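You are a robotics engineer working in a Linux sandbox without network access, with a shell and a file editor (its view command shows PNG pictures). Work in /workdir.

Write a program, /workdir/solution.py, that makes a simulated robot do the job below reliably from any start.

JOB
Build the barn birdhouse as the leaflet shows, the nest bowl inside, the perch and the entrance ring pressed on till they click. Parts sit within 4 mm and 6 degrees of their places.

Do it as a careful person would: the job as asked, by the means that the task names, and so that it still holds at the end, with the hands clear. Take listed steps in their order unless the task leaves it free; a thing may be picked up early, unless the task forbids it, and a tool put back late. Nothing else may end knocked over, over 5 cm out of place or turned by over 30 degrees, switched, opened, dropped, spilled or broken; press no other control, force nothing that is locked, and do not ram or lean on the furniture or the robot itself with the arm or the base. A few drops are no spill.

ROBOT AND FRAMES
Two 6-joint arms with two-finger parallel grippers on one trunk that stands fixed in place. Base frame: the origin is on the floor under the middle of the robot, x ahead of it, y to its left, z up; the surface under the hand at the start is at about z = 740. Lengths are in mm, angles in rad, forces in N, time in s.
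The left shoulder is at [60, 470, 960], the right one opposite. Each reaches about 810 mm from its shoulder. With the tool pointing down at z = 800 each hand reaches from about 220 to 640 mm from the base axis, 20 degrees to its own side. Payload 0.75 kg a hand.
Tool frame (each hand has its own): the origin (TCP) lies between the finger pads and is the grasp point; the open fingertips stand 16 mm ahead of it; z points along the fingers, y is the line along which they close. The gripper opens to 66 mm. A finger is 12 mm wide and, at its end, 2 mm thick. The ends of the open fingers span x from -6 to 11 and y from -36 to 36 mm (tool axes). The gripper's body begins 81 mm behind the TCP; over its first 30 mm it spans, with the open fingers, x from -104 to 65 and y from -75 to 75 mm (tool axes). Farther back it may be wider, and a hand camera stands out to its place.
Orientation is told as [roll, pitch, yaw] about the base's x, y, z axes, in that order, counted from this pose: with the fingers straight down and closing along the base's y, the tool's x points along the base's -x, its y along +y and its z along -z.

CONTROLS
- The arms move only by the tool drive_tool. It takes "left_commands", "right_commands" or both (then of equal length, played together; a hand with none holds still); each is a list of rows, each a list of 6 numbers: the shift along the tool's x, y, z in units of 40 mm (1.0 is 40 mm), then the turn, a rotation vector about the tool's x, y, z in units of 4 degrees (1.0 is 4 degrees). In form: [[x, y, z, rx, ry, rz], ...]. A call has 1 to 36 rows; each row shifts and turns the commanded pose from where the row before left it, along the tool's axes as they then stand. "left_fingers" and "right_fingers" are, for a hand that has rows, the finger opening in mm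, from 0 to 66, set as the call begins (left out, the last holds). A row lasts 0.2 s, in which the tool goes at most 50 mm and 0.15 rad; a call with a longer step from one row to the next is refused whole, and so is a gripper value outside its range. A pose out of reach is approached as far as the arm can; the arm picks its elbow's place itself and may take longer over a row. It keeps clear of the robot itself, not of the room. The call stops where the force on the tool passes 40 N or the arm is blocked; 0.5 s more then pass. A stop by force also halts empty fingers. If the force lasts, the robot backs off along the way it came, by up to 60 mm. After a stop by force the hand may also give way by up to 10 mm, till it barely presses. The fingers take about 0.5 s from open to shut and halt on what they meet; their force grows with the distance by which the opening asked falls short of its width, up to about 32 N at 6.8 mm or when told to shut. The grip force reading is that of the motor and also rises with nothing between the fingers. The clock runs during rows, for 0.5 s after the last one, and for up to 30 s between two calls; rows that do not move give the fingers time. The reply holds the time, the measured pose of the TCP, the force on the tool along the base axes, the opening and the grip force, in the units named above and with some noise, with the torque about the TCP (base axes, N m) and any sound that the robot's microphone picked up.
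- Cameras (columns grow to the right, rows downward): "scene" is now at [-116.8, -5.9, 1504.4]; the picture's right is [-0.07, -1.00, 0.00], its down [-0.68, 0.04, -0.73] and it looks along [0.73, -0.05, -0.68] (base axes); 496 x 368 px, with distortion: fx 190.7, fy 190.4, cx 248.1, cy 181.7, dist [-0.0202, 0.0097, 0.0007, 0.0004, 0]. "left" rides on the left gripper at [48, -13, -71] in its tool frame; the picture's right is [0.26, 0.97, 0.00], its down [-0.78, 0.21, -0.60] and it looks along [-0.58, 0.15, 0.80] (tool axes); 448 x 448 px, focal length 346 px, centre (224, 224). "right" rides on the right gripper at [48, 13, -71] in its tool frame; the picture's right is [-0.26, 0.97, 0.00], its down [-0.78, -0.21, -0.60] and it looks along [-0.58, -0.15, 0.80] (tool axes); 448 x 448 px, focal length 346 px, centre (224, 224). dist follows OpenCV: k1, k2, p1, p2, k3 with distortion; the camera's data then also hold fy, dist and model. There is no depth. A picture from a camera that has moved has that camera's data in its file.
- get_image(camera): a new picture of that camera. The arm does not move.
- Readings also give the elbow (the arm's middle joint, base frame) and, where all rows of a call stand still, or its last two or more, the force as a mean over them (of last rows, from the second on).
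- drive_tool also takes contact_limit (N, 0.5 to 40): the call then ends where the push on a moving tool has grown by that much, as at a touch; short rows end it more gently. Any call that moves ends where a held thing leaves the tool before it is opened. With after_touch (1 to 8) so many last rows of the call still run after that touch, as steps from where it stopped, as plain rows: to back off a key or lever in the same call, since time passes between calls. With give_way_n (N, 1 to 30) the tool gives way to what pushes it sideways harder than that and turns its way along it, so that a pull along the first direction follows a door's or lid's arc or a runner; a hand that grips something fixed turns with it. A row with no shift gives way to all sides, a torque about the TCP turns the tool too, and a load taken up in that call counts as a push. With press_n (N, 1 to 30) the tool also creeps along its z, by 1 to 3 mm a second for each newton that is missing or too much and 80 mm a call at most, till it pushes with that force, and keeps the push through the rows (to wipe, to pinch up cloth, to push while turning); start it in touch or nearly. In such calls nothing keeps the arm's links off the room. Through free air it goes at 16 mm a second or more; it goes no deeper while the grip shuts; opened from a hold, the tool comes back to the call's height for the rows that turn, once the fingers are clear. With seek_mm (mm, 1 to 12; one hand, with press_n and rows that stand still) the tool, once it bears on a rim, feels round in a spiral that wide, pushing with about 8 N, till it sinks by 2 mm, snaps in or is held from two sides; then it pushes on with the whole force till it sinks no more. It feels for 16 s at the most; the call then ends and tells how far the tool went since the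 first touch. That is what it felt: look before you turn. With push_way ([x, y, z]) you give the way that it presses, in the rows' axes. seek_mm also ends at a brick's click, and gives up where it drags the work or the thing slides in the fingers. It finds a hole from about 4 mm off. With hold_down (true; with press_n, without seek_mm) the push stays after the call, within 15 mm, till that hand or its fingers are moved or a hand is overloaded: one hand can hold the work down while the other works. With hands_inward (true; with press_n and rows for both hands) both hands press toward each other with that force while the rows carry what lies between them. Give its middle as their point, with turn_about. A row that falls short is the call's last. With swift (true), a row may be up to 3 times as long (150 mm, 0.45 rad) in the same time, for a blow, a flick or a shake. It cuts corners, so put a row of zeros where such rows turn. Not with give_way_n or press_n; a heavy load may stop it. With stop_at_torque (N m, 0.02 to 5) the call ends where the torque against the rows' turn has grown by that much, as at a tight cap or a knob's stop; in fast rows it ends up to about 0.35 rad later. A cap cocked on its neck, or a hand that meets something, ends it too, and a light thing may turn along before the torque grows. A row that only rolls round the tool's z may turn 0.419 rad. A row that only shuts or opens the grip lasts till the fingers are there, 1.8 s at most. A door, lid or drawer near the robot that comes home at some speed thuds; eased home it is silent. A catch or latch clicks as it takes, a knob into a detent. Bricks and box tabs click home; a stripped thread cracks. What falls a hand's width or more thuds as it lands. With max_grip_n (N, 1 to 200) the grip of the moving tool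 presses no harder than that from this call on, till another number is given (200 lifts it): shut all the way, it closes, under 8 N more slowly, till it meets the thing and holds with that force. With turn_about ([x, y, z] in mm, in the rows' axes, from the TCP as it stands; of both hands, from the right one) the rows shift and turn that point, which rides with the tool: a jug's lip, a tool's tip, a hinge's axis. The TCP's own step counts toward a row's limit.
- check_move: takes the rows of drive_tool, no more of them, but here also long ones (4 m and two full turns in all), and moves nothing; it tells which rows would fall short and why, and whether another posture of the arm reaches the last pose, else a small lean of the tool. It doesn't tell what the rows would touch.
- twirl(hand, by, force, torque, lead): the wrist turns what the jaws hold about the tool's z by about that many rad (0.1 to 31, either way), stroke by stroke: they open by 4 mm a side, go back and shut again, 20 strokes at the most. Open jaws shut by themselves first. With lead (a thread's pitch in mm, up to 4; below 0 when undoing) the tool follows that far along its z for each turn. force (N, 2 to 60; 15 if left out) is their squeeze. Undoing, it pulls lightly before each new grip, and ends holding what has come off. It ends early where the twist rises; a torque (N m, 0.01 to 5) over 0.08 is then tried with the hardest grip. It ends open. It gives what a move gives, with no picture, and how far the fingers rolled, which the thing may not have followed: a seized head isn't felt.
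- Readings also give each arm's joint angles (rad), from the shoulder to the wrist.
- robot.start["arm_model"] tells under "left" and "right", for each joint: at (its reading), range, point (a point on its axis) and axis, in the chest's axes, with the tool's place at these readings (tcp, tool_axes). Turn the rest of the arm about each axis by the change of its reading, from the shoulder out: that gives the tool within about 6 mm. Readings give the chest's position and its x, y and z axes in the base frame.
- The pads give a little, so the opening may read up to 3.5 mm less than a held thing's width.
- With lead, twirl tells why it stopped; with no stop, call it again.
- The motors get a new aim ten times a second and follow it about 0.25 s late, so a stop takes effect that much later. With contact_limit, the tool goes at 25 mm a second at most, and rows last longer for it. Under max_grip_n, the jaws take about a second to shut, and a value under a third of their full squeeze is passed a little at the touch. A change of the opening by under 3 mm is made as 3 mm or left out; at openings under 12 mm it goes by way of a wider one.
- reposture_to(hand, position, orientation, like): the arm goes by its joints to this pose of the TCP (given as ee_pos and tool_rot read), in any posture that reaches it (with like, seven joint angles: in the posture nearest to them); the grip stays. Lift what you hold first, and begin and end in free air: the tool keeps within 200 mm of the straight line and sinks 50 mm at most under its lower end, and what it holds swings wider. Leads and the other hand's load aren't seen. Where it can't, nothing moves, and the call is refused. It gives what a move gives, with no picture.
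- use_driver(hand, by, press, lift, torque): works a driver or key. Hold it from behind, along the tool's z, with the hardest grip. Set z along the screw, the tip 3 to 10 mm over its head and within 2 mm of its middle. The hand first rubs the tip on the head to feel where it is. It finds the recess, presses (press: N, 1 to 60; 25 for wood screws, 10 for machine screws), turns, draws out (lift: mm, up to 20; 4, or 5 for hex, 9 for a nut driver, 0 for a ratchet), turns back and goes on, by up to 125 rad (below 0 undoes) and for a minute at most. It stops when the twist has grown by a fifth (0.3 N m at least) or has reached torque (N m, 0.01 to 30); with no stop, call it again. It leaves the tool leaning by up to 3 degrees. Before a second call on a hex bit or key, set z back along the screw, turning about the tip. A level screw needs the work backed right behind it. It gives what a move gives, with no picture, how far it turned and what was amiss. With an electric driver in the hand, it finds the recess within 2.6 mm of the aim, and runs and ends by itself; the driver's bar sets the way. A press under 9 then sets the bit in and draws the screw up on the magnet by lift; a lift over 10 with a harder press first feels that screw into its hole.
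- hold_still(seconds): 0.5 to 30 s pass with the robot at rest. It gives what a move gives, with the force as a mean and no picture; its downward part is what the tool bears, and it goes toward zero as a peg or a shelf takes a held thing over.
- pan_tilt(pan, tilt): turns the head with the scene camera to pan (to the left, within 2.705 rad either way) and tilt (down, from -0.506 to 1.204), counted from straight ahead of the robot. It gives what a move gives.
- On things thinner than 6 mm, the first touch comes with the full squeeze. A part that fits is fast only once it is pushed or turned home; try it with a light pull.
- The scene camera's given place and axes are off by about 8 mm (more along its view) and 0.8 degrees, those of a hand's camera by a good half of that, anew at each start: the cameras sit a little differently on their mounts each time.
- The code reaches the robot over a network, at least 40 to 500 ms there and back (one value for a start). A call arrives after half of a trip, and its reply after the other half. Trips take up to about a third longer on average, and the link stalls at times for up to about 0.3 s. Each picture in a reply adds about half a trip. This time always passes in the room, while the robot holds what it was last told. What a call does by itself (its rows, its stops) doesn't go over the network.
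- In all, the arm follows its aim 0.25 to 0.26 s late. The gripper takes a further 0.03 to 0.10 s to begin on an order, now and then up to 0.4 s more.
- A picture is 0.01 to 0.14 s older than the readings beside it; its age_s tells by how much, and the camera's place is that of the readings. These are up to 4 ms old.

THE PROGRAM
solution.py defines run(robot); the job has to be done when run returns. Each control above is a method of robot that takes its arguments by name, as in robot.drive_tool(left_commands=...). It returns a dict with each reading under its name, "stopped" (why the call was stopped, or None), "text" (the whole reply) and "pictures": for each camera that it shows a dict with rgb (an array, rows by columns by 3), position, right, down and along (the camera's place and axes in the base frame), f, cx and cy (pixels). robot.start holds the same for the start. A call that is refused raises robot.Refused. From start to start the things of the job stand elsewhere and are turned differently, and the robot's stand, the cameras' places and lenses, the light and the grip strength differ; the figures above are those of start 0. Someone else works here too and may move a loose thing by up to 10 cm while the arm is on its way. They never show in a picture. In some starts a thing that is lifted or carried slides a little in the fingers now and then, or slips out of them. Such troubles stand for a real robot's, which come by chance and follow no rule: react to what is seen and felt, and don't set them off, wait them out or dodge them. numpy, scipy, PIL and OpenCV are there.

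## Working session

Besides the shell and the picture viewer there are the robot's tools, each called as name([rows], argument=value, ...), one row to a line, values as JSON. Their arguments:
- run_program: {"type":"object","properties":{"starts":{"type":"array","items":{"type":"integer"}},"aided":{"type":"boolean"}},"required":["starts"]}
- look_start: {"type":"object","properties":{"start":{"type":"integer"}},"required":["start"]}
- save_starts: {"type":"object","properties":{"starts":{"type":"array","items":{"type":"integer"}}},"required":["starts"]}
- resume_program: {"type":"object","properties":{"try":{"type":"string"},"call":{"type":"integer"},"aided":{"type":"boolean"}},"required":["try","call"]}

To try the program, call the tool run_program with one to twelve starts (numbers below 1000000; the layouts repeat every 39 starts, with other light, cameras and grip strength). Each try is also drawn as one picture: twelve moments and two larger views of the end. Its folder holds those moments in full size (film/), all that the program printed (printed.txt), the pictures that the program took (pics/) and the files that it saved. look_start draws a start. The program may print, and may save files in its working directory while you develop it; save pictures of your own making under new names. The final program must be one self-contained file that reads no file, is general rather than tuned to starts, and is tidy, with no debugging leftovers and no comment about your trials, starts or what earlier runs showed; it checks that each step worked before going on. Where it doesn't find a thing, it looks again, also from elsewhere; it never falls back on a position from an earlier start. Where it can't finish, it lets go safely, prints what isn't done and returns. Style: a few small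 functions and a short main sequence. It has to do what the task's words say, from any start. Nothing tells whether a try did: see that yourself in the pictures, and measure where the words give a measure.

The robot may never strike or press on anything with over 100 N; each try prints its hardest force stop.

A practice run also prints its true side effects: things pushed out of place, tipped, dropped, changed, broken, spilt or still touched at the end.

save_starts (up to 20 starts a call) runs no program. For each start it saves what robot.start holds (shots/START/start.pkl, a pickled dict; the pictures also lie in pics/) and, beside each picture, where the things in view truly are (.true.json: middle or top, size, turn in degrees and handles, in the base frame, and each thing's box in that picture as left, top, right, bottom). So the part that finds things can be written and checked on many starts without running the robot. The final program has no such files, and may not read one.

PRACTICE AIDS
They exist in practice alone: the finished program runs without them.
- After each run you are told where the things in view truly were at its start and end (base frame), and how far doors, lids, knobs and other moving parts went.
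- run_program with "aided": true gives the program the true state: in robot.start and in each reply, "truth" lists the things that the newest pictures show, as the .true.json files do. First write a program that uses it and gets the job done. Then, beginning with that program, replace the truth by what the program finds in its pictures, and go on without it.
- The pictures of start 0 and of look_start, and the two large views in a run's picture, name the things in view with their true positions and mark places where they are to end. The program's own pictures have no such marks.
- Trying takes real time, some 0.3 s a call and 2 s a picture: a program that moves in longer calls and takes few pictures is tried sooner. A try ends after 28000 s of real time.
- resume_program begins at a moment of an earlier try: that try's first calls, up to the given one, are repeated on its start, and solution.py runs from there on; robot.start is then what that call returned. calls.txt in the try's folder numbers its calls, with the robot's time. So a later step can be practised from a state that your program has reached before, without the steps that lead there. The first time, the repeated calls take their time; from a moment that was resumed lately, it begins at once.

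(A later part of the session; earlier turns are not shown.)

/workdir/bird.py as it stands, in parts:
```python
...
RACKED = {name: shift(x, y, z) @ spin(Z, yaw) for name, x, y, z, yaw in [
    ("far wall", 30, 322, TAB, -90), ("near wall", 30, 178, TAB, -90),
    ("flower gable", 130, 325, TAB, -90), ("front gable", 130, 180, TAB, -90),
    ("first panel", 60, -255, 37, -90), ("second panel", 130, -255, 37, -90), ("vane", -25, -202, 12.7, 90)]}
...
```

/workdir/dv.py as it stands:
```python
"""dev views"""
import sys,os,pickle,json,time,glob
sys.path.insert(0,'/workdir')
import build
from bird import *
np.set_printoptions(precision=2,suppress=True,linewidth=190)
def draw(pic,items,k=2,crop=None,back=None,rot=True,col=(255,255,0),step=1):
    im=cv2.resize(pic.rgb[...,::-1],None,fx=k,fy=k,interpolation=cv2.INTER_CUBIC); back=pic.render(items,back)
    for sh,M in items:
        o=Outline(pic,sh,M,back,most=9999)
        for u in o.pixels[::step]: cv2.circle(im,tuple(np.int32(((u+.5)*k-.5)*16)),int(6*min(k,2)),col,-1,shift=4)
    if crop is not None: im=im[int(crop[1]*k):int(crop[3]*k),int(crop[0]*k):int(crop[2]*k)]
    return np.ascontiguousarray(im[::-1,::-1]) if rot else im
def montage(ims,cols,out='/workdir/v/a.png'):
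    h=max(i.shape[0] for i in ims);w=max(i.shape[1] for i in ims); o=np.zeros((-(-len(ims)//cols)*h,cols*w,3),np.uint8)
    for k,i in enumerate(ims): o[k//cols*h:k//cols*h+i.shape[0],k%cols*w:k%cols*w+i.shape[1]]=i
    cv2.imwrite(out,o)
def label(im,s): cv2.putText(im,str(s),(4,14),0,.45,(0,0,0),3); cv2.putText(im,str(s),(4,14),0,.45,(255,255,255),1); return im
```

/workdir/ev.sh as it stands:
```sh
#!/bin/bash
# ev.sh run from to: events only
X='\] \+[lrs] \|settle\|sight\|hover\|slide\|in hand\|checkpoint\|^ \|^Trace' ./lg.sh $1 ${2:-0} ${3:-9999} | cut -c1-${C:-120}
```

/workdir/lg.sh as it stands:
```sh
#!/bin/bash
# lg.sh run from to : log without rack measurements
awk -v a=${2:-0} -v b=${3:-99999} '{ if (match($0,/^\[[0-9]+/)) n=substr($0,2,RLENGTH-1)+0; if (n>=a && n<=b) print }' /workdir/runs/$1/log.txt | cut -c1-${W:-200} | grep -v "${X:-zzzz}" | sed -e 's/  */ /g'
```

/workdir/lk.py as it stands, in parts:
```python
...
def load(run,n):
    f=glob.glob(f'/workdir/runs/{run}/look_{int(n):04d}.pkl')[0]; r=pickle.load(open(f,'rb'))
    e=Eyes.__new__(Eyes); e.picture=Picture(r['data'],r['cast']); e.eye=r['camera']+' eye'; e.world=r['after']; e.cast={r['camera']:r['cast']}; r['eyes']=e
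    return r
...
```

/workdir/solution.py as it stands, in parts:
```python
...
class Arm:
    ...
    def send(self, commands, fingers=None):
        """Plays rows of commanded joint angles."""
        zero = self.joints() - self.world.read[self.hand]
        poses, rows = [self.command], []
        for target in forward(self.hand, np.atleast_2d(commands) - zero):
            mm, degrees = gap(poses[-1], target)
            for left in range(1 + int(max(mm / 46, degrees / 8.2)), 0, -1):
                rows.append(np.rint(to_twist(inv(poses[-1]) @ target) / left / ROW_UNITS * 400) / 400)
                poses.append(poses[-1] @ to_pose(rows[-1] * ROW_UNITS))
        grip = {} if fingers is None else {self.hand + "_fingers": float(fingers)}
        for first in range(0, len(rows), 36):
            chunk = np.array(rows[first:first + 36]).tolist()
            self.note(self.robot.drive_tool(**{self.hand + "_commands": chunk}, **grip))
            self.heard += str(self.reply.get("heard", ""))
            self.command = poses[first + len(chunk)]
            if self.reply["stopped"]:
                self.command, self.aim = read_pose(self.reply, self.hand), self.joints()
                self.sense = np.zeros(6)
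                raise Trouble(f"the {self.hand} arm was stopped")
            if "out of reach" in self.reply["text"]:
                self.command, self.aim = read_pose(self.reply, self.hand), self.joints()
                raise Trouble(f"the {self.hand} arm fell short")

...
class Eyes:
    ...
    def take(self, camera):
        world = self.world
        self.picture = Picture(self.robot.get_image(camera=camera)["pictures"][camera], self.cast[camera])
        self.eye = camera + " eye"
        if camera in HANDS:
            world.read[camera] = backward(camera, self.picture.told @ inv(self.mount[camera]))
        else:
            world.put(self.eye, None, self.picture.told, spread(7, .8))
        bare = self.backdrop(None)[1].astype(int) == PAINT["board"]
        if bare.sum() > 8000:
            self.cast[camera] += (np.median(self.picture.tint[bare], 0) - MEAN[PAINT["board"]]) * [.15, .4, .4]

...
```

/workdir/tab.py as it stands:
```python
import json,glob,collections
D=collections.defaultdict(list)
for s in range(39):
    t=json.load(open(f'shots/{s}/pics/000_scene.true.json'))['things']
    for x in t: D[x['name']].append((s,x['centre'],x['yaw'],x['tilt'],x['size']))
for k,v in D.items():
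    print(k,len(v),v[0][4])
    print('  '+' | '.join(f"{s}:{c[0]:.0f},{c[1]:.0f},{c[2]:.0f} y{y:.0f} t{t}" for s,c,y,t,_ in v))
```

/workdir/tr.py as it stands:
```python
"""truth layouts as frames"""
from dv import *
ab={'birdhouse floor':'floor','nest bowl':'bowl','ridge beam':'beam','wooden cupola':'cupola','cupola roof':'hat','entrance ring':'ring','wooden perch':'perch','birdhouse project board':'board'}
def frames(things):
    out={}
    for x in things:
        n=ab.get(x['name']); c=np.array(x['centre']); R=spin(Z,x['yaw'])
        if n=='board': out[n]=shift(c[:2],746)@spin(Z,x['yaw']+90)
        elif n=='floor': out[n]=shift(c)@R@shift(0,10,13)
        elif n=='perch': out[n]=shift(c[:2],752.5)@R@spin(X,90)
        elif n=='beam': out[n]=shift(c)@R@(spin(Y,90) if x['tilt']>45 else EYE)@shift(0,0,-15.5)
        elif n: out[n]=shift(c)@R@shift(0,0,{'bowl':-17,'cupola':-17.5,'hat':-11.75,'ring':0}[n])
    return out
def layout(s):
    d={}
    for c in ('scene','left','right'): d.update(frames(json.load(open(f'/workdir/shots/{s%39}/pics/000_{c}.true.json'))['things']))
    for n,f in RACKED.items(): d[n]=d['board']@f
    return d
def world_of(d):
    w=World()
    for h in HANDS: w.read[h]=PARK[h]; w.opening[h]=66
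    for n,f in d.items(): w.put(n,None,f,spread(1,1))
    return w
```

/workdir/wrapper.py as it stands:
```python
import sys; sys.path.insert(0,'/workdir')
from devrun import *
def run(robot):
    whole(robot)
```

run_program(starts=[180,172,183,193])

```text
start 180: the program ran to its end; ended at 1310 s after 673 calls; force stops 1, the hardest at 40 N; side effects: none; picture: runs/034_start180/film.png
truly, at the start (base frame, mm): birdhouse floor middle [420.0, 30.0, 759.0], turned -90.0 degrees; nest bowl middle [370.0, -94.0, 763.0], turned 87.0 degrees; front gable middle [575.0, 210.0, 820.0], turned -90.0 degrees; flower gable middle [580.0, 355.0, 820.0], turned -90.0 degrees; window wall middle [480.0, 352.0, 804.0], turned -90.0 degrees; roof panel middle [580.0, -225.0, 783.0], turned -160.0 degrees; window wall middle [480.0, 208.0, 804.0], turned -90.0 degrees; roof panel middle [510.0, -225.0, 783.0], turned -160.0 degrees; ridge beam middle [418.0, 214.0, 765.0], turned 165.0 degrees; wooden cupola middle [435.0, 380.0, 763.0], turned -153.0 degrees; cupola roof middle [340.0, 237.0, 758.0], turned 30.0 degrees; rooster vane middle [425.0, -171.0, 772.0], turned -90.0 degrees; entrance ring middle [288.0, -255.0, 752.0], turned -67.0 degrees; wooden perch middle [378.0, -273.0, 752.0], turned -180.0 degrees; birdhouse project board middle [450.0, 30.0, 749.0], turned -90.0 degrees
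truly, at the end (base frame, mm): birdhouse floor middle [353.0, -1.0, 759.0], turned 0.0 degrees; front gable middle [353.0, -50.0, 833.0], turned 0.0 degrees; flower gable middle [353.0, 63.0, 833.0], turned 0.0 degrees; roof panel middle [310.0, 9.0, 890.0], turned 180.0 degrees; window wall middle [299.0, 9.0, 817.0], turned -90.0 degrees; roof panel middle [396.0, 8.0, 890.0], turned 0.0 degrees; ridge beam middle [353.0, 7.0, 910.0], turned 180.0 degrees; wooden cupola middle [354.0, 8.0, 936.0], turned -90.0 degrees; cupola roof middle [354.0, 8.0, 958.0], turned 180.0 degrees; rooster vane middle [355.0, 8.0, 984.0], turned 0.0 degrees
The birdhouse is built.

start 172: the program ran to its end; ended at 226 s after 70 calls; force stops 1, the hardest at 40 N; side effects: none; picture: runs/034_start172/film.png
truly, at the start (base frame, mm): birdhouse floor middle [420.0, -20.0, 759.0], turned -90.0 degrees; nest bowl middle [585.0, 37.0, 763.0], turned -97.0 degrees; front gable middle [575.0, 160.0, 820.0], turned -90.0 degrees; flower gable middle [580.0, 305.0, 820.0], turned -90.0 degrees; window wall middle [480.0, 302.0, 804.0], turned -90.0 degrees; roof panel middle [580.0, -275.0, 783.0], turned -161.0 degrees; window wall middle [480.0, 158.0, 804.0], turned -90.0 degrees; roof panel middle [510.0, -275.0, 783.0], turned -161.0 degrees; ridge beam middle [446.0, 162.0, 765.0], turned -174.0 degrees; wooden cupola middle [312.0, 325.0, 763.0], turned 14.0 degrees; cupola roof middle [303.0, 222.0, 758.0], turned -147.0 degrees; rooster vane middle [425.0, -222.0, 772.0], turned -90.0 degrees; entrance ring middle [353.0, -296.0, 752.0], turned 144.0 degrees; wooden perch middle [341.0, -385.0, 752.0], turned -173.0 degrees; birdhouse project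 board middle [450.0, -20.0, 749.0], turned -90.0 degrees
truly, at the end (base frame, mm): birdhouse floor middle [355.0, 5.0, 759.0], turned 0.0 degrees; nest bowl middle [585.0, 37.0, 763.0], turned -98.0 degrees; front gable middle [576.0, 160.0, 820.0], turned -90.0 degrees; flower gable middle [580.0, 305.0, 820.0], turned -90.0 degrees; window wall middle [480.0, 302.0, 804.0], turned -90.0 degrees; roof panel middle [580.0, -275.0, 783.0], turned -39.0 degrees; window wall middle [480.0, 158.0, 804.0], turned -90.0 degrees; roof panel middle [510.0, -275.0, 783.0], turned -39.0 degrees; ridge beam middle [446.0, 162.0, 765.0], turned -174.0 degrees; wooden cupola middle [312.0, 325.0, 763.0], turned 14.0 degrees; cupola roof middle [303.0, 222.0, 758.0], turned -147.0 degrees; rooster vane middle [425.0, -222.0, 772.0], turned -90.0 degrees; entrance ring middle [353.0, -296.0, 752.0], turned 144.0 degrees; wooden perch middle [341.0, -385.0, 753.0], turned -173.0 degrees
bowl: the bowl is out of reach
bowl: the bowl is out of reach
bowl: the bowl is out of reach
bowl: the bowl is out of reach
bowl: the bowl is out of reach
bowl: the bowl is out of reach
Stopped: the bowl is out of reach
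Not in place: bowl, far wall, near wall, flower gable, front gable, perch, ring, beam, first panel, second panel, cupola, hat, vane

start 183: the program ran to its end; ended at 1583 s after 662 calls; force stops 0; side effects: none; picture: runs/034_start183/film.png
truly, at the start (base frame, mm): birdhouse floor middle [555.0, -19.0, 759.0], turned 11.0 degrees; nest bowl middle [405.0, -140.0, 763.0], turned 169.0 degrees; front gable middle [625.0, 160.0, 820.0], turned -90.0 degrees; flower gable middle [630.0, 305.0, 820.0], turned -90.0 degrees; window wall middle [530.0, 302.0, 804.0], turned -90.0 degrees; roof panel middle [630.0, -275.0, 783.0], turned -173.0 degrees; window wall middle [530.0, 158.0, 804.0], turned -90.0 degrees; roof panel middle [560.0, -275.0, 783.0], turned -173.0 degrees; ridge beam middle [428.0, 197.0, 765.0], turned 168.0 degrees; wooden cupola middle [438.0, 313.0, 763.0], turned 73.0 degrees; rooster vane middle [475.0, -221.0, 772.0], turned -90.0 degrees; entrance ring middle [325.0, -9.0, 751.0], turned 170.0 degrees; wooden perch middle [367.0, -321.0, 752.0], turned -10.0 degrees; birdhouse project board middle [500.0, -20.0, 749.0], turned -90.0 degrees
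truly, at the end (base frame, mm): birdhouse floor middle [390.0, 4.0, 759.0], turned 2.0 degrees; front gable middle [392.0, -44.0, 833.0], turned 2.0 degrees; flower gable middle [387.0, 69.0, 833.0], turned 3.0 degrees; roof panel middle [346.0, 13.0, 890.0], turned -178.0 degrees; window wall middle [335.0, 12.0, 817.0], turned -88.0 degrees; roof panel middle [433.0, 16.0, 890.0], turned 2.0 degrees; ridge beam middle [390.0, 16.0, 910.0], turned -177.0 degrees; wooden cupola middle [390.0, 16.0, 936.0], turned -177.0 degrees; cupola roof middle [390.0, 16.0, 958.0], turned -177.0 degrees; rooster vane middle [392.0, 16.0, 984.0], turned 3.0 degrees
The birdhouse is built.

start 193: the program ran to its end; ended at 1292 s after 636 calls; force stops 0; side effects: none; picture: runs/034_start193/film.png
truly, at the start (base frame, mm): birdhouse floor middle [380.0, -119.0, 759.0], turned -107.0 degrees; nest bowl middle [586.0, -171.0, 763.0], turned 38.0 degrees; front gable middle [575.0, 60.0, 820.0], turned -90.0 degrees; flower gable middle [580.0, 205.0, 820.0], turned -90.0 degrees; window wall middle [480.0, 202.0, 804.0], turned -90.0 degrees; roof panel middle [580.0, -375.0, 783.0], turned -98.0 degrees; window wall middle [480.0, 58.0, 804.0], turned -90.0 degrees; roof panel middle [510.0, -375.0, 783.0], turned -98.0 degrees; ridge beam middle [423.0, 126.0, 765.0], turned 6.0 degrees; wooden cupola middle [377.0, 251.0, 763.0], turned -29.0 degrees; cupola roof middle [293.0, 29.0, 758.0], turned 72.0 degrees; rooster vane middle [425.0, -321.0, 772.0], turned -90.0 degrees; entrance ring middle [325.0, -339.0, 752.0], turned -156.0 degrees; wooden perch middle [436.0, -509.0, 752.0], turned 59.0 degrees; birdhouse project board middle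 [450.0, -120.0, 749.0], turned -90.0 degrees
truly, at the end (base frame, mm): birdhouse floor middle [353.0, 7.0, 759.0], turned 1.0 degrees; front gable middle [354.0, -42.0, 833.0], turned 1.0 degrees; flower gable middle [352.0, 71.0, 833.0], turned 1.0 degrees; roof panel middle [310.0, 16.0, 890.0], turned -179.0 degrees; window wall middle [299.0, 15.0, 817.0], turned -89.0 degrees; roof panel middle [396.0, 18.0, 890.0], turned 1.0 degrees; ridge beam middle [353.0, 17.0, 910.0], turned 1.0 degrees; wooden cupola middle [353.0, 17.0, 936.0], turned 91.0 degrees; cupola roof middle [354.0, 16.0, 958.0], turned -179.0 degrees; rooster vane middle [355.0, 16.0, 984.0], turned 2.0 degrees
The birdhouse is built.
```

```bash
cd /workdir; cp wrapper.py solution.py; ls runs/034_start172 runs/034_start172/pics | head -80; cat runs/034_start172/calls.txt | tr '\n' ';' | sed 's/drive_tool/d/g; s/get_image/G/g'; echo; grep -v "drive_tool$\|get_image$" runs/034_start180/calls.txt; ./ev.sh 033_start172 0 130 | head -40
```

```text
runs/034_start172:
calls.txt
film
film.png
pics
printed.txt
solution.py

runs/034_start172/pics:
000_left.json
000_left.png
000_right.json
000_right.png
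000_scene.json
000_scene.png
005_scene.json
005_scene.png
008_left.json
008_left.png
014_left.json
014_left.png
018_left.json
018_left.png
022_left.json
022_left.png
026_left.json
026_left.png
032_right.json
032_right.png
037_right.json
037_right.png
041_right.json
041_right.png
044_right.json
044_right.png
048_right.json
048_right.png
051_right.json
051_right.png
055_left.json
055_left.png
060_right.json
060_right.png
062_right.json
062_right.png
076_right.json
076_right.png
080_right.json
080_right.png
090_right.json
090_right.png
1 3.5 s d;2 8.3 s d;3 9.5 s pan_tilt;4 9.7 s G;5 15.2 s d;6 15.4 s G;7 23.7 s d;8 31.6 s d;9 32.5 s d;10 32.7 s G;11 40.9 s d;12 43.4 s d;13 43.6 s G;14 52.5 s d;15 55.6 s d;16 55.8 s G;17 64.5 s d;18 68.9 s d;19 69.0 s G;20 77.4 s d;21 79.6 s d;22 84.4 s d;23 84.5 s G;24 93.0 s d;25 100.1 s d;26 100.3 s G;27 108.5 s d;28 109.6 s d;29 109.8 s G;30 117.1 s d;31 117.3 s G;32 125.8 s d;33 129.8 s d;34 130.1 s G;35 136.4 s d;36 136.6 s G;37 141.3 s d;38 146.9 s d;39 147.1 s G;40 154.0 s d;41 162.0 s d;42 162.9 s d;43 163.1 s G;44 164.8 s d;45 165.1 s G;46 166.6 s d;47 168.3 s d;48 170.0 s d;49 171.7 s d;50 173.4 s d;51 175.1 s d;52 176.8 s d;53 178.8 s d;54 180.3 s d;55 181.5 s d;56 184.2 s d;57 184.4 s G;58 193.3 s d;59 199.2 s d;60 199.4 s G;61 202.1 s d;62 203.8 s d;63 205.5 s d;64 207.3 s d;65 209.6 s d;66 210.5 s d;67 212.0 s d;68 214.3 s d;69 214.5 s G;70 225.4 s d;
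3 12.1 s pan_tilt
[4 10s] spot score board 0.6
[4 10s] spot score floor 0.75
[12 43s] spot score beam 0
[12 43s] spot score bowl 0
[12 43s] spot score hat 0
[12 43s] spot score ring 0
[12 43s] spot score cupola 0
[12 43s] spot score perch 0
[15 55s] spot score beam 0
[15 55s] spot score bowl 0.86
[15 55s] spot score hat 0
[15 55s] spot score ring 0
[15 55s] spot score cupola 0
[15 55s] spot score perch 0
[18 69s] spot score beam 0
[18 69s] spot score hat 0
[18 69s] spot score ring 0
[18 69s] spot score cupola 0
[18 69s] spot score perch 0
[27 106s] spot score beam 0
[27 106s] spot score hat 0
[27 106s] spot score ring 1.04
[27 106s] spot score cupola 0
[27 106s] spot score perch 0
[30 119s] spot score beam 0
[30 119s] spot score hat 0
[30 119s] spot score cupola 0
[30 119s] spot score perch 0
[33 131s] spot score beam 0
[33 131s] spot score hat 0
[33 131s] spot score cupola 0
[33 131s] spot score perch 0
[35 139s] spot score beam 0
[35 139s] spot score hat 0
[35 139s] spot score cupola 0
[35 139s] spot score perch 0.71
[39 157s] spot score beam 0
[39 157s] spot score hat 0.83
[39 157s] spot score cupola 1.05
[41 162s] spot score beam 0.91
```

View /workdir/runs/034_start172/film.png

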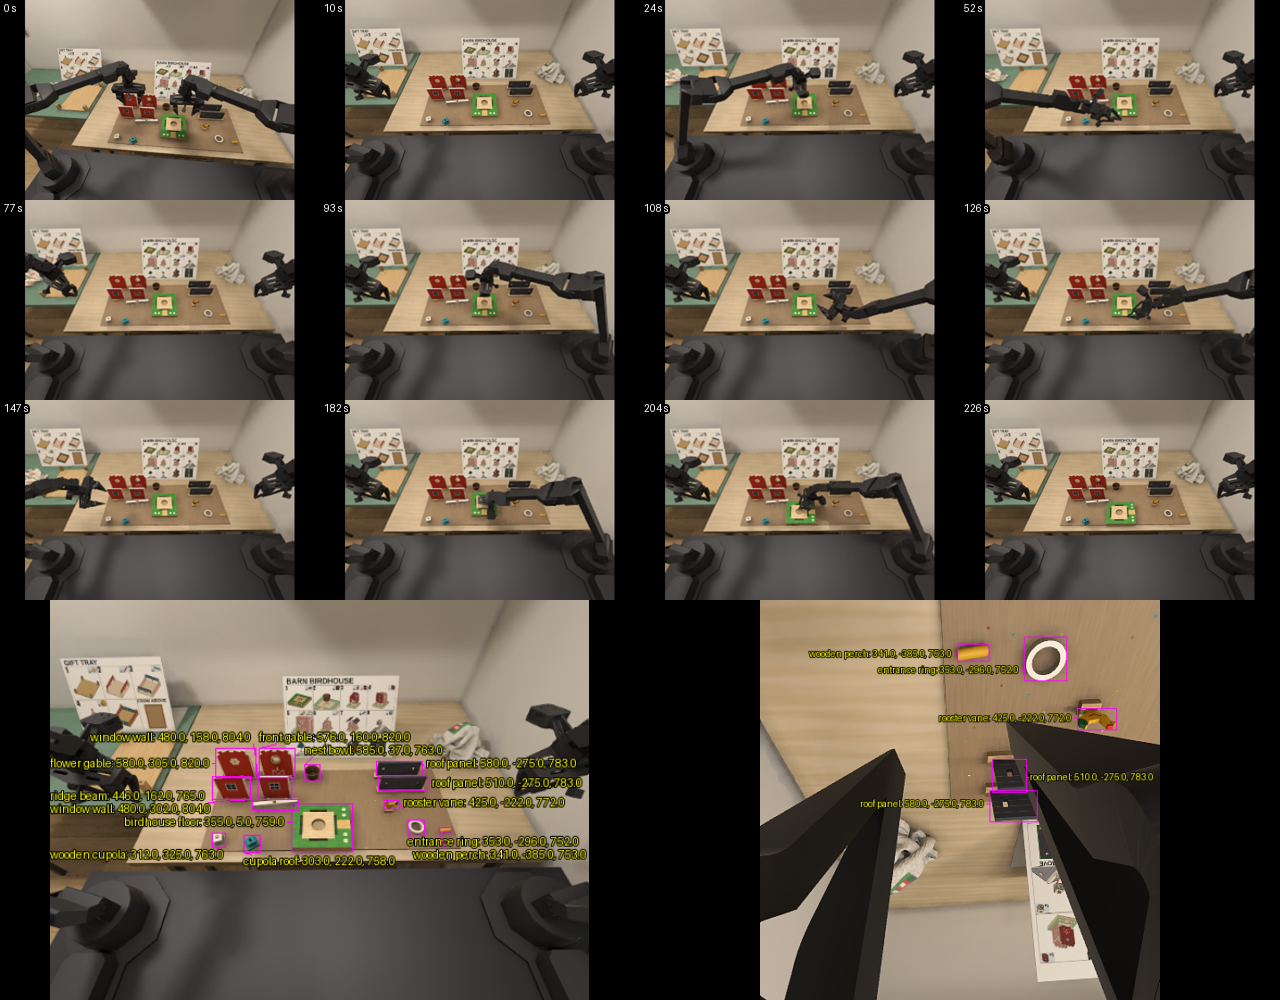

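```bash
cd /workdir && grep -h "plan \|relay" runs/033_start172/log.txt | head -5; cat plan39.py; for d in runs/03[0-3]_start*; do s=${d##*start}; grep -h "\] plan \|\] relay" $d/log.txt | sed 's/  */ /g' | awk -v s=$s '{for(i=1;i<=NF;i++) if ($i=="left"||$i=="right") {e=$(i+1); n=""; for(j=3;j<i;j++) n=n" "$j}; if (e<3) printf "%s %.1f;", n, e} END{print " <-"s"/"s%39}' ; done | grep ';' | cut -c1-220
```

```text
[41 162s] plan floor right 10.5 z [ 0.    0.5  -0.87]
[69 228s] plan bowl right 1.2 z [ 0.41  0.71 -0.57]
[94 281s] plan far wall left 10.7 z [ 0.64 -0.   -0.77]
[131 343s] plan near wall left 10.7 z [ 0.64 -0.   -0.77]
[163 395s] plan flower gable left 9.9 z [ 0.64 -0.   -0.77]
from tr import *
def desc(m):
    G=m.grasp; return f"{m.ease:.0f}{m.hand[0]}"
def st(F): return f"({F[0,3]:.0f},{F[1,3]:.0f},{np.degrees(np.arctan2(F[1,0],F[0,0])):.0f})"
for s in map(int,sys.argv[1:]):
  t0=time.time(); d=layout(s); w=world_of(d); b=d['board']; site=shift(b[0,3]-98,12,772); o=[]
  try:
    for n in SMALL:
        if n not in d: continue
        fut=foreseen(w,n,site); near=distances(carry(d[n],HULLS[n]),(inv(np.array([site@shift(0,-10,0)])),np.array([[80,90,100.]]))).min()
        if near<12 or near<60 and mounting(fut,n,site).ease<2:
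            m,F=relay(w,n,site); w.put(n,None,F,0); o.append(f"[{n} {near:.0f} {desc(m)} {st(F)}]")
    for n in PARTS:
        if n not in d: w.put(n,None,site@PARTS[n].place,0); continue
        for k in range(4):
            m=mounting(w,n,site)
            if m.ease>1: break
            if n in RACKED: break
            m,F=relay(w,n,site); w.put(n,None,F,0); o.append(f"[{n} {desc(m)} {st(F)}]")
        if m.ease<5: o.append(f"{n[:5]} {desc(m)}"+('!!!' if m.ease<=1 else ''))
        w.put(n,None,site@PARTS[n].place,0)
  except Trouble as e: o.append('!!!'+str(e))
  print(s,' '.join(o),f'{time.time()-t0:.0f}s',flush=True)
 plan perch -1.2; plan perch -2.1; <-103/25
 plan first panel 1.9; <-111/33
 plan front gable -2.3; plan front gable -2.3; <-80/2
 plan floor -5.8; plan floor -5.8; plan floor -5.8; plan floor -5.7; relay floor 2.5; plan perch -4.3; plan second panel -1.9; <-83/5
 plan floor 2.7; plan floor 2.7; plan front gable 2.0; plan perch 1.6; <-86/8
 plan floor -16.5; relay floor 2.5; plan floor 2.7; plan beam -4.8; plan beam -4.8; plan beam -4.8; plan beam -4.8; <-92/14
 plan floor 2.7; plan perch -0.2; plan beam -0.5; <-98/20
 plan front gable -8.1; plan front gable 0.6; plan perch -0.9; plan second panel 0.4; <-99/21
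 plan floor 2.6; plan floor 2.6; plan front gable 2.0; plan perch 2.8; <-125/8
 plan front gable -5.2; plan front gable -5.2; plan second panel 0.4; <-126/9
 plan perch -2.3; plan first panel 1.1; <-130/13
 plan floor -16.5; relay floor 2.5; plan floor 2.7; plan beam -0.2; plan beam -0.0; plan beam -0.3; plan beam -1.4; <-131/14
 plan front gable -3.5; plan perch -1.3; <-132/15
 plan perch -2.2; <-136/19
 plan front gable -8.7; plan front gable 0.1; plan perch -0.4; plan second panel 0.4; <-138/21
 plan front gable -6.0; plan front gable 0.5; plan second panel 1.2; <-139/22
 plan floor 2.7; plan floor 2.7; plan front gable -16.8; plan front gable -16.8; plan second panel 0.4; <-146/29
 plan flower gable -16.6; plan flower gable -16.6; plan front gable -4.5; plan front gable 0.6; plan first panel 0.0; plan first panel 0.0; plan first panel 0.0; plan first panel 0.0; <-149/32
 plan flower gable -4.0; plan flower gable -4.0; plan front gable -16.6; plan front gable 2.5; plan second panel 1.2; <-153/36
 plan front gable -4.9; plan front gable -4.9; <-155/38
 plan perch -1.6; <-163/7
 plan bowl 1.2; <-172/16
 plan floor -3.2; relay floor 2.7; <-179/23
 plan perch 1.4; <-182/26
 plan floor 2.6; plan front gable 0.9; <-183/27
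 plan front gable -1.1; plan front gable -1.1; plan front gable -1.1; plan second panel 2.4; <-187/31
 plan flower gable -16.6; plan flower gable -16.6; plan front gable -5.1; plan front gable 0.3; plan perch -2.7; plan first panel 1.1; plan second panel -16.5; <-188/32
 plan perch -0.0; plan first panel 2.3; <-190/34
 plan front gable -2.0; plan front gable -2.0; <-191/35
```

```bash
cd /workdir && cat src/s4_kinematics.py
```

```text
# ---------------------------------------------------------------- the arms' kinematics

HANDS = ("left", "right")
OTHER = dict(zip(HANDS, HANDS[::-1]))
SHOULDER = {"left": np.array([60, 470, 959.9]), "right": np.array([60, -470, 959.9])}
UPPER, FORE, HAND = 305.94, 300, 199.7
DOWN = np.diag([-1., 1, -1])
PAD = np.array([3.8, 0, 10])
# Joints: heading, upper arm from the vertical, elbow bend, forearm roll, wrist bend, tool roll.
LOWEST = np.array([-2, -1.2, .47, -2.95, .25, -2.95])
HIGHEST = np.array([2, 1.37, 2.5, 2.95, 2.1, 2.95])
LEVERS = np.array([500, 500, 350, 150, 200, 60])
# Spheres (x, y, z, radius) round the gripper's rail, its camera housings and the wrist.
BODY = np.array([(x, y, -88, 22) for x in (-12, 10) for y in (-62, -37, -12, 12, 37, 62)] + [
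    (x, y, z, 22) for x, z in ((-103, -112), (-78, -121), (-48, -121)) for y in (-14, 14)] + [
    (52, -14, -78, 19), (52, 14, -78, 19), (30, 0, -90, 20), (-6, 0, -118, 36), (0, 0, -160, 37), (0, 0, -200, 38)], float)


def swivel(axis, angles):
    cross = np.cross(np.eye(3), axis)
    angles = np.asarray(angles)[..., None, None]
    return np.eye(3) + np.sin(angles) * cross + (1 - np.cos(angles)) * (cross @ cross)


def chain(hand, joints):
    """Orientations of the six links, and the places of elbow and wrist."""
    links = list(itertools.accumulate(
        [swivel(axis, joints[..., k]) for k, axis in enumerate((Z, Y, Y, Z, Y, Z))], np.matmul))
    elbow = SHOULDER[hand] + links[1][..., 2] * UPPER
    return links, elbow, elbow + links[2][..., 2] * FORE


def forward(hand, joints):
    links, _, wrist = chain(hand, joints)
    tool = np.zeros(joints.shape[:-1] + (4, 4)) + EYE
    tool[..., :3, :3], tool[..., :3, 3] = links[5], wrist + links[5][..., 2] * HAND
    return tool


def backward(hand, tool):
    tool = np.asarray(tool)
    x, y, z = np.moveaxis(tool[..., :3, 3] - tool[..., :3, 2] * HAND - SHOULDER[hand], -1, 0)
    bend = np.arccos(np.clip((x * x + y * y + z * z - UPPER ** 2 - FORE ** 2) / (2 * UPPER * FORE), -1, 1))
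    heading = np.arctan2(y, x)
    lift = np.arctan2(np.hypot(x, y), z) - np.arctan2(FORE * np.sin(bend), UPPER + FORE * np.cos(bend))
    rest = swivel(Y, -lift - bend) @ swivel(Z, -heading) @ tool[..., :3, :3]
    return np.stack([heading, lift, bend, np.arctan2(rest[..., 1, 2], rest[..., 0, 2]),
                     np.arccos(np.clip(rest[..., 2, 2], -1, 1)),
                     np.arctan2(rest[..., 2, 1], -rest[..., 2, 0])], -1)


def screws(hand, joints):
    """Motion of the tool (at the base frame's origin) for a small turn of each joint."""
    links, elbow, wrist = chain(hand, joints)
    axes = np.array([link[:, k] for link, k in zip(links, (2, 1, 1, 2, 1, 2))])
    return np.c_[np.cross([SHOULDER[hand]] * 2 + [elbow] + [wrist] * 3, axes), axes].T


def leeway(joints):
    """How far the joints are from their limits; negative when out of reach."""
    return np.minimum(joints - LOWEST, HIGHEST - joints).min(-1)


def spheres(hand, joints, opening):
    """Centres and radii of spheres that cover an arm, for rows of joint angles."""
    cuts = np.array([finger_section(opening, side, z) for z in (16, 8, 0, -10, -22, -36, -52, -70) for side in (-1, 1)])
    fingers = np.vstack([*cuts, *(cuts[6:, ::2] + cuts[6:, 1::2]) / 2])
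    links, elbow, wrist = chain(hand, joints)
    local = np.vstack([fingers, BODY[:, :3]]) + [0, 0, HAND]
    arm = [wrist + (elbow - wrist) * share for share in (.17, .35, .55, .77, 1)]
    centres = np.concatenate([wrist[:, None] + local @ links[5].transpose(0, 2, 1), np.stack(arm, 1)], 1)
    return centres, np.r_[np.where(fingers[:, 2] > 12, -2.5, 0), BODY[:, 3], 36, 38, 38, 38, 45]
```

```bash
cd /workdir && grep -H "passed its limit at" runs/0[23]*/log.txt | sed -E 's/runs\/(.*)\/log.txt:\[([0-9]+) .*row ([0-9]+) \((.*) hand.*limit at ([0-9]+) N.*/\1 \2 row\3 \4 \5N/' | while read r n rest; do echo "$r $n $rest | $(grep -E "^$((n-1)) " runs/$r/moves.txt | cut -d' ' -f5- | sed 's/  */ /g'| cut -c1-60) | $(grep -E "^$n " runs/$r/moves.txt | cut -d' ' -f5- | sed 's/  */ /g'| cut -c1-60)"; done; python tab.py 2>/dev/null | sed -n '1p;6p' | cut -c1-400
```

```text
029_start51 119 row2 right 40N | 7 [392.9 44.5 783.6] F [-6. -7. 6.] w 26.9 q [1.178, 1.192,  | 4 [394. 44.1 784.2] F [-0. 2. 0.] w 33.3 q [1.177, 1.191, 0.
029_start53 85 row7 right 40N |  | 36 [584.3 -80.7 786.1] F [-8. -9. -1.] w 27.0 q [0.766, 1.29
029_start53 87 row21 right 40N | 36 [584.7 -81.8 788.5] F [-4. -4. -1.] w 27.0 q [0.766, 1.28 | 36 [576.3 -92.6 793.3] F [-8. -9. -1.] w 27.0 q [0.759, 1.27
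029_start59 53 row10 left 40N | 36 [503.4 26.3 817.2] F [ 3. -2. -3.] w 26.9 q [-0.637, 1.23 | 36 [493.9 32.2 805.2] F [-4. 2. -3.] w 26.9 q [-0.637, 1.231
029_start59 54 row16 left 40N | 36 [493.9 32.2 805.2] F [-4. 2. -3.] w 26.9 q [-0.637, 1.231 | 36 [478.2 39. 810.1] F [-14. 10. -3.] w 26.9 q [-0.645, 1.22
029_start59 55 row6 left 40N | 36 [478.2 39. 810.1] F [-14. 10. -3.] w 26.9 q [-0.645, 1.22 | 36 [477.6 39.1 809.3] F [-13. 10. -3.] w 26.9 q [-0.643, 1.2
029_start59 56 row10 left 40N | 36 [477.6 39.1 809.3] F [-13. 10. -3.] w 26.9 q [-0.643, 1.2 | 36 [477.1 38.6 809.5] F [-0. 2. 0.] w 26.9 q [-0.643, 1.216,
029_start59 58 row9 left 40N | 36 [472.4 39.7 811.9] F [-10. 7. -3.] w 26.9 q [-0.646, 1.19 | 36 [455.3 41.3 813.8] F [-3. 2. -3.] w 26.9 q [-0.675, 1.192
030_start111 577 row2 right 40N | 2 [372.8 -33.6 936.5] F [16. 0. 36.] w 7.0 q [0.878, 0.591,  | 2 [374.2 -34.8 936.7] F [ 1. -2. 4.] w 7.0 q [0.875, 0.591, 
030_start111 590 row2 right 40N | 2 [369.9 -37.5 937.3] F [12. -2. 35.] w 7.0 q [0.88, 0.58, 1 | 2 [371.1 -38.6 937.3] F [ 1. -0. 2.] w 7.0 q [0.878, 0.579, 
030_start111 604 row5 right 40N | 2 [371.5 -43.2 936.3] F [ 6. -8. 36.] w 7.0 q [0.862, 0.575, | 7 [374.5 -41.2 935.5] F [ 1. -0. 2.] w 7.0 q [0.859, 0.576, 
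030_start111 617 row4 right 40N | 5 [371.4 -42.1 936.2] F [15. 4. 26.] w 7.0 q [0.836, 0.576,  | 7 [373.4 -44.2 935.9] F [ 2. -0. 2.] w 7.0 q [0.834, 0.575, 
033_start180 423 row2 right 58N | 8 [ 290.1 -251.3 764.5] F [-2. -4. 21.] w 45.6 q [0.558, 0.5 | 4 [ 288.2 -250.8 764.5] F [ 1. 0. -0.] w 57.6 q [0.561, 0.53
033_start182 60 row2 left 40N | 7 [345.8 -23.8 777.3] F [-5. 11. 1.] w 27.0 q [-1.129, 1.077 | 4 [346.6 -23.7 778.4] F [-2. 1. -1.] w 33.4 q [-1.129, 1.078
birdhouse floor 39 [160.0, 180.0, 26.0]
  0:575,160,820 y-90 t90 | 1:577,55,820 y-89 t90 | 2:625,160,820 y-90 t90 | 3:625,160,820 y-90 t90 | 4:675,110,820 y-90 t90 | 5:620,208,820 y-89 t90 | 6:569,202,820 y-90 t90 | 7:625,160,820 y-90 t90 | 8:627,153,820 y-90 t90 | 9:625,60,820 y-90 t90 | 10:625,160,820 y-90 t90 | 11:625,210,820 y-90 t90 | 12:622,159,820 y-90 t90 | 13:575,60,820 y-90 t90 | 14:625,210,820 y-90 t90 | 15:625,110,820 y-90 t
```

```bash
cd /workdir && cat tr.py | head -50; ls shots/4 shots/4/pics
```

```text
"""truth layouts as frames"""
from dv import *
ab={'birdhouse floor':'floor','nest bowl':'bowl','ridge beam':'beam','wooden cupola':'cupola','cupola roof':'hat','entrance ring':'ring','wooden perch':'perch','birdhouse project board':'board'}
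def frames(things):
    out={}
    for x in things:
        n=ab.get(x['name']); c=np.array(x['centre']); R=spin(Z,x['yaw'])
        if n=='board': out[n]=shift(c[:2],746)@spin(Z,x['yaw']+90)
        elif n=='floor': out[n]=shift(c)@R@shift(0,10,13)
        elif n=='perch': out[n]=shift(c[:2],752.5)@R@spin(X,90)
        elif n=='beam': out[n]=shift(c)@R@(spin(Y,90) if x['tilt']>45 else EYE)@shift(0,0,-15.5)
        elif n: out[n]=shift(c)@R@shift(0,0,{'bowl':-17,'cupola':-17.5,'hat':-11.75,'ring':0}[n])
    return out
def layout(s):
    d={}
    for c in ('scene','left','right'): d.update(frames(json.load(open(f'/workdir/shots/{s%39}/pics/000_{c}.true.json'))['things']))
    for n,f in RACKED.items(): d[n]=d['board']@f
    return d
def world_of(d):
    w=World()
    for h in HANDS: w.read[h]=PARK[h]; w.opening[h]=66
    for n,f in d.items(): w.put(n,None,f,spread(1,1))
    return w
shots/4:
pics
start.pkl

shots/4/pics:
000_left.json
000_left.png
000_left.true.json
000_right.json
000_right.png
000_right.true.json
000_scene.json
000_scene.png
000_scene.true.json
```

```bash
cd /workdir && python - <<'E'
from tr import *
d=layout(4)
for n,f in d.items():
    if n not in RACKED: print(n,f[:3,3].round(0),'x',f[:3,0].round(2),'z',f[:3,2].round(2))
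E
time python plan39.py 4 16
```

```text
floor [441. -38. 772.] x [1.   0.03 0.  ] z [0. 0. 1.]
bowl [ 547. -199.  746.] x [-0.29  0.96  0.  ] z [0. 0. 1.]
beam [754. 223. 747.] x [-0.  0. -1.] z [-1.    0.03  0.  ]
cupola [444. 306. 746.] x [ 0.16 -0.99  0.  ] z [0. 0. 1.]
hat [463. 136. 746.] x [ 0.9  -0.44  0.  ] z [0. 0. 1.]
ring [ 412. -270.  752.] x [0.98 0.21 0.  ] z [0. 0. 1.]
perch [ 432. -434.  752.] x [ 0.78 -0.63  0.  ] z [-0.63 -0.78  0.  ]
board [550. -70. 746.] x [1. 0. 0.] z [0. 0. 1.]
4 flowe -17r!!! front -17l!!! !!!the beam is out of reach 3s
16 bowl 2l first 3r secon 4r 2s
real	0m5.625s
user	0m8.343s
sys	0m0.295s
```

look_start(start=4)

```text
time: 0.0
left_ee_pos: [380.8, 173.8, 996.7]
left_tool_rot: [0.01, 0.009, 0.002]
left_ft_force: [0.4, 0.6, 0.0]
left_moment: [-0.01, -0.02, 0.04]
left_gripper_width: 65.9
left_gripper_force: 0.0
left_joint angles: [0.747, 0.284, 0.0, 1.403, 0.0, 1.468, 0.747]
left_elbow: [164.0, 373.9, 1230.8]
right_ee_pos: [336.8, -108.1, 1023.1]
right_tool_rot: [-0.011, 0.009, 0.002]
right_ft_force: [0.7, 1.0, -0.3]
right_moment: [-0.06, 0.0, -0.01]
right_gripper_width: 65.9
right_gripper_force: 0.1
right_joint angles: [0.916, 0.349, 0.0, 1.218, 0.002, 1.59, 0.915]
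right_elbow: [157.0, -343.8, 1222.0]
chest position: [0.0, -0.2, 960.0]
chest axes: [[1.0, 0.0004, 0.0], [-0.0004, 1.0, 0.0], [0.0, 0.0, 1.0]]
head pan, tilt: [-0.084, 0.965]
pictures: runs/035_start4/pics/000_scene.png, runs/035_start4/pics/000_right.png, runs/035_start4/pics/000_left.png
```

```bash
cd /workdir && python - <<'E'
import cv2,numpy as np
a=cv2.imread('runs/035_start4/pics/000_scene.png'); b=cv2.imread('shots/4/pics/000_left.png'); c=cv2.imread('shots/4/pics/000_scene.png')
print(a.shape,b.shape)
c=cv2.resize(c[90:230,140:300],None,fx=4,fy=4,interpolation=cv2.INTER_CUBIC)
b=cv2.resize(b,(560,560))
cv2.imwrite('v/a.png',np.hstack([c,b]))
E
cat shots/4/pics/000_scene.true.json | python -c "
import json,sys
for t in json.load(sys.stdin)['things']: print(t['name'],t['centre'],t.get('yaw'),t.get('tilt'))"
```

```text
(368, 496, 3) (448, 448, 3)
birdhouse floor [441.0, -48.0, 759.0] 2.0 0
nest bowl [547.0, -199.0, 763.0] 107.0 0
front gable [675.0, 110.0, 820.0] -90.0 90
flower gable [680.0, 255.0, 820.0] -90.0 0
window wall [580.0, 252.0, 804.0] -90.0 0
roof panel [680.0, -325.0, 783.0] -23.0 90
window wall [580.0, 108.0, 804.0] -90.0 0
roof panel [610.0, -325.0, 783.0] -23.0 90
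ridge beam [739.0, 224.0, 747.0] 178.0 90
wooden cupola [444.0, 306.0, 763.0] -81.0 0
cupola roof [463.0, 136.0, 758.0] -26.0 0
rooster vane [525.0, -271.0, 772.0] -90.0 0
entrance ring [412.0, -270.0, 752.0] 12.0 0
wooden perch [432.0, -434.0, 752.0] -39.0 90
birdhouse project board [550.0, -70.0, 749.0] -90.0 0
```

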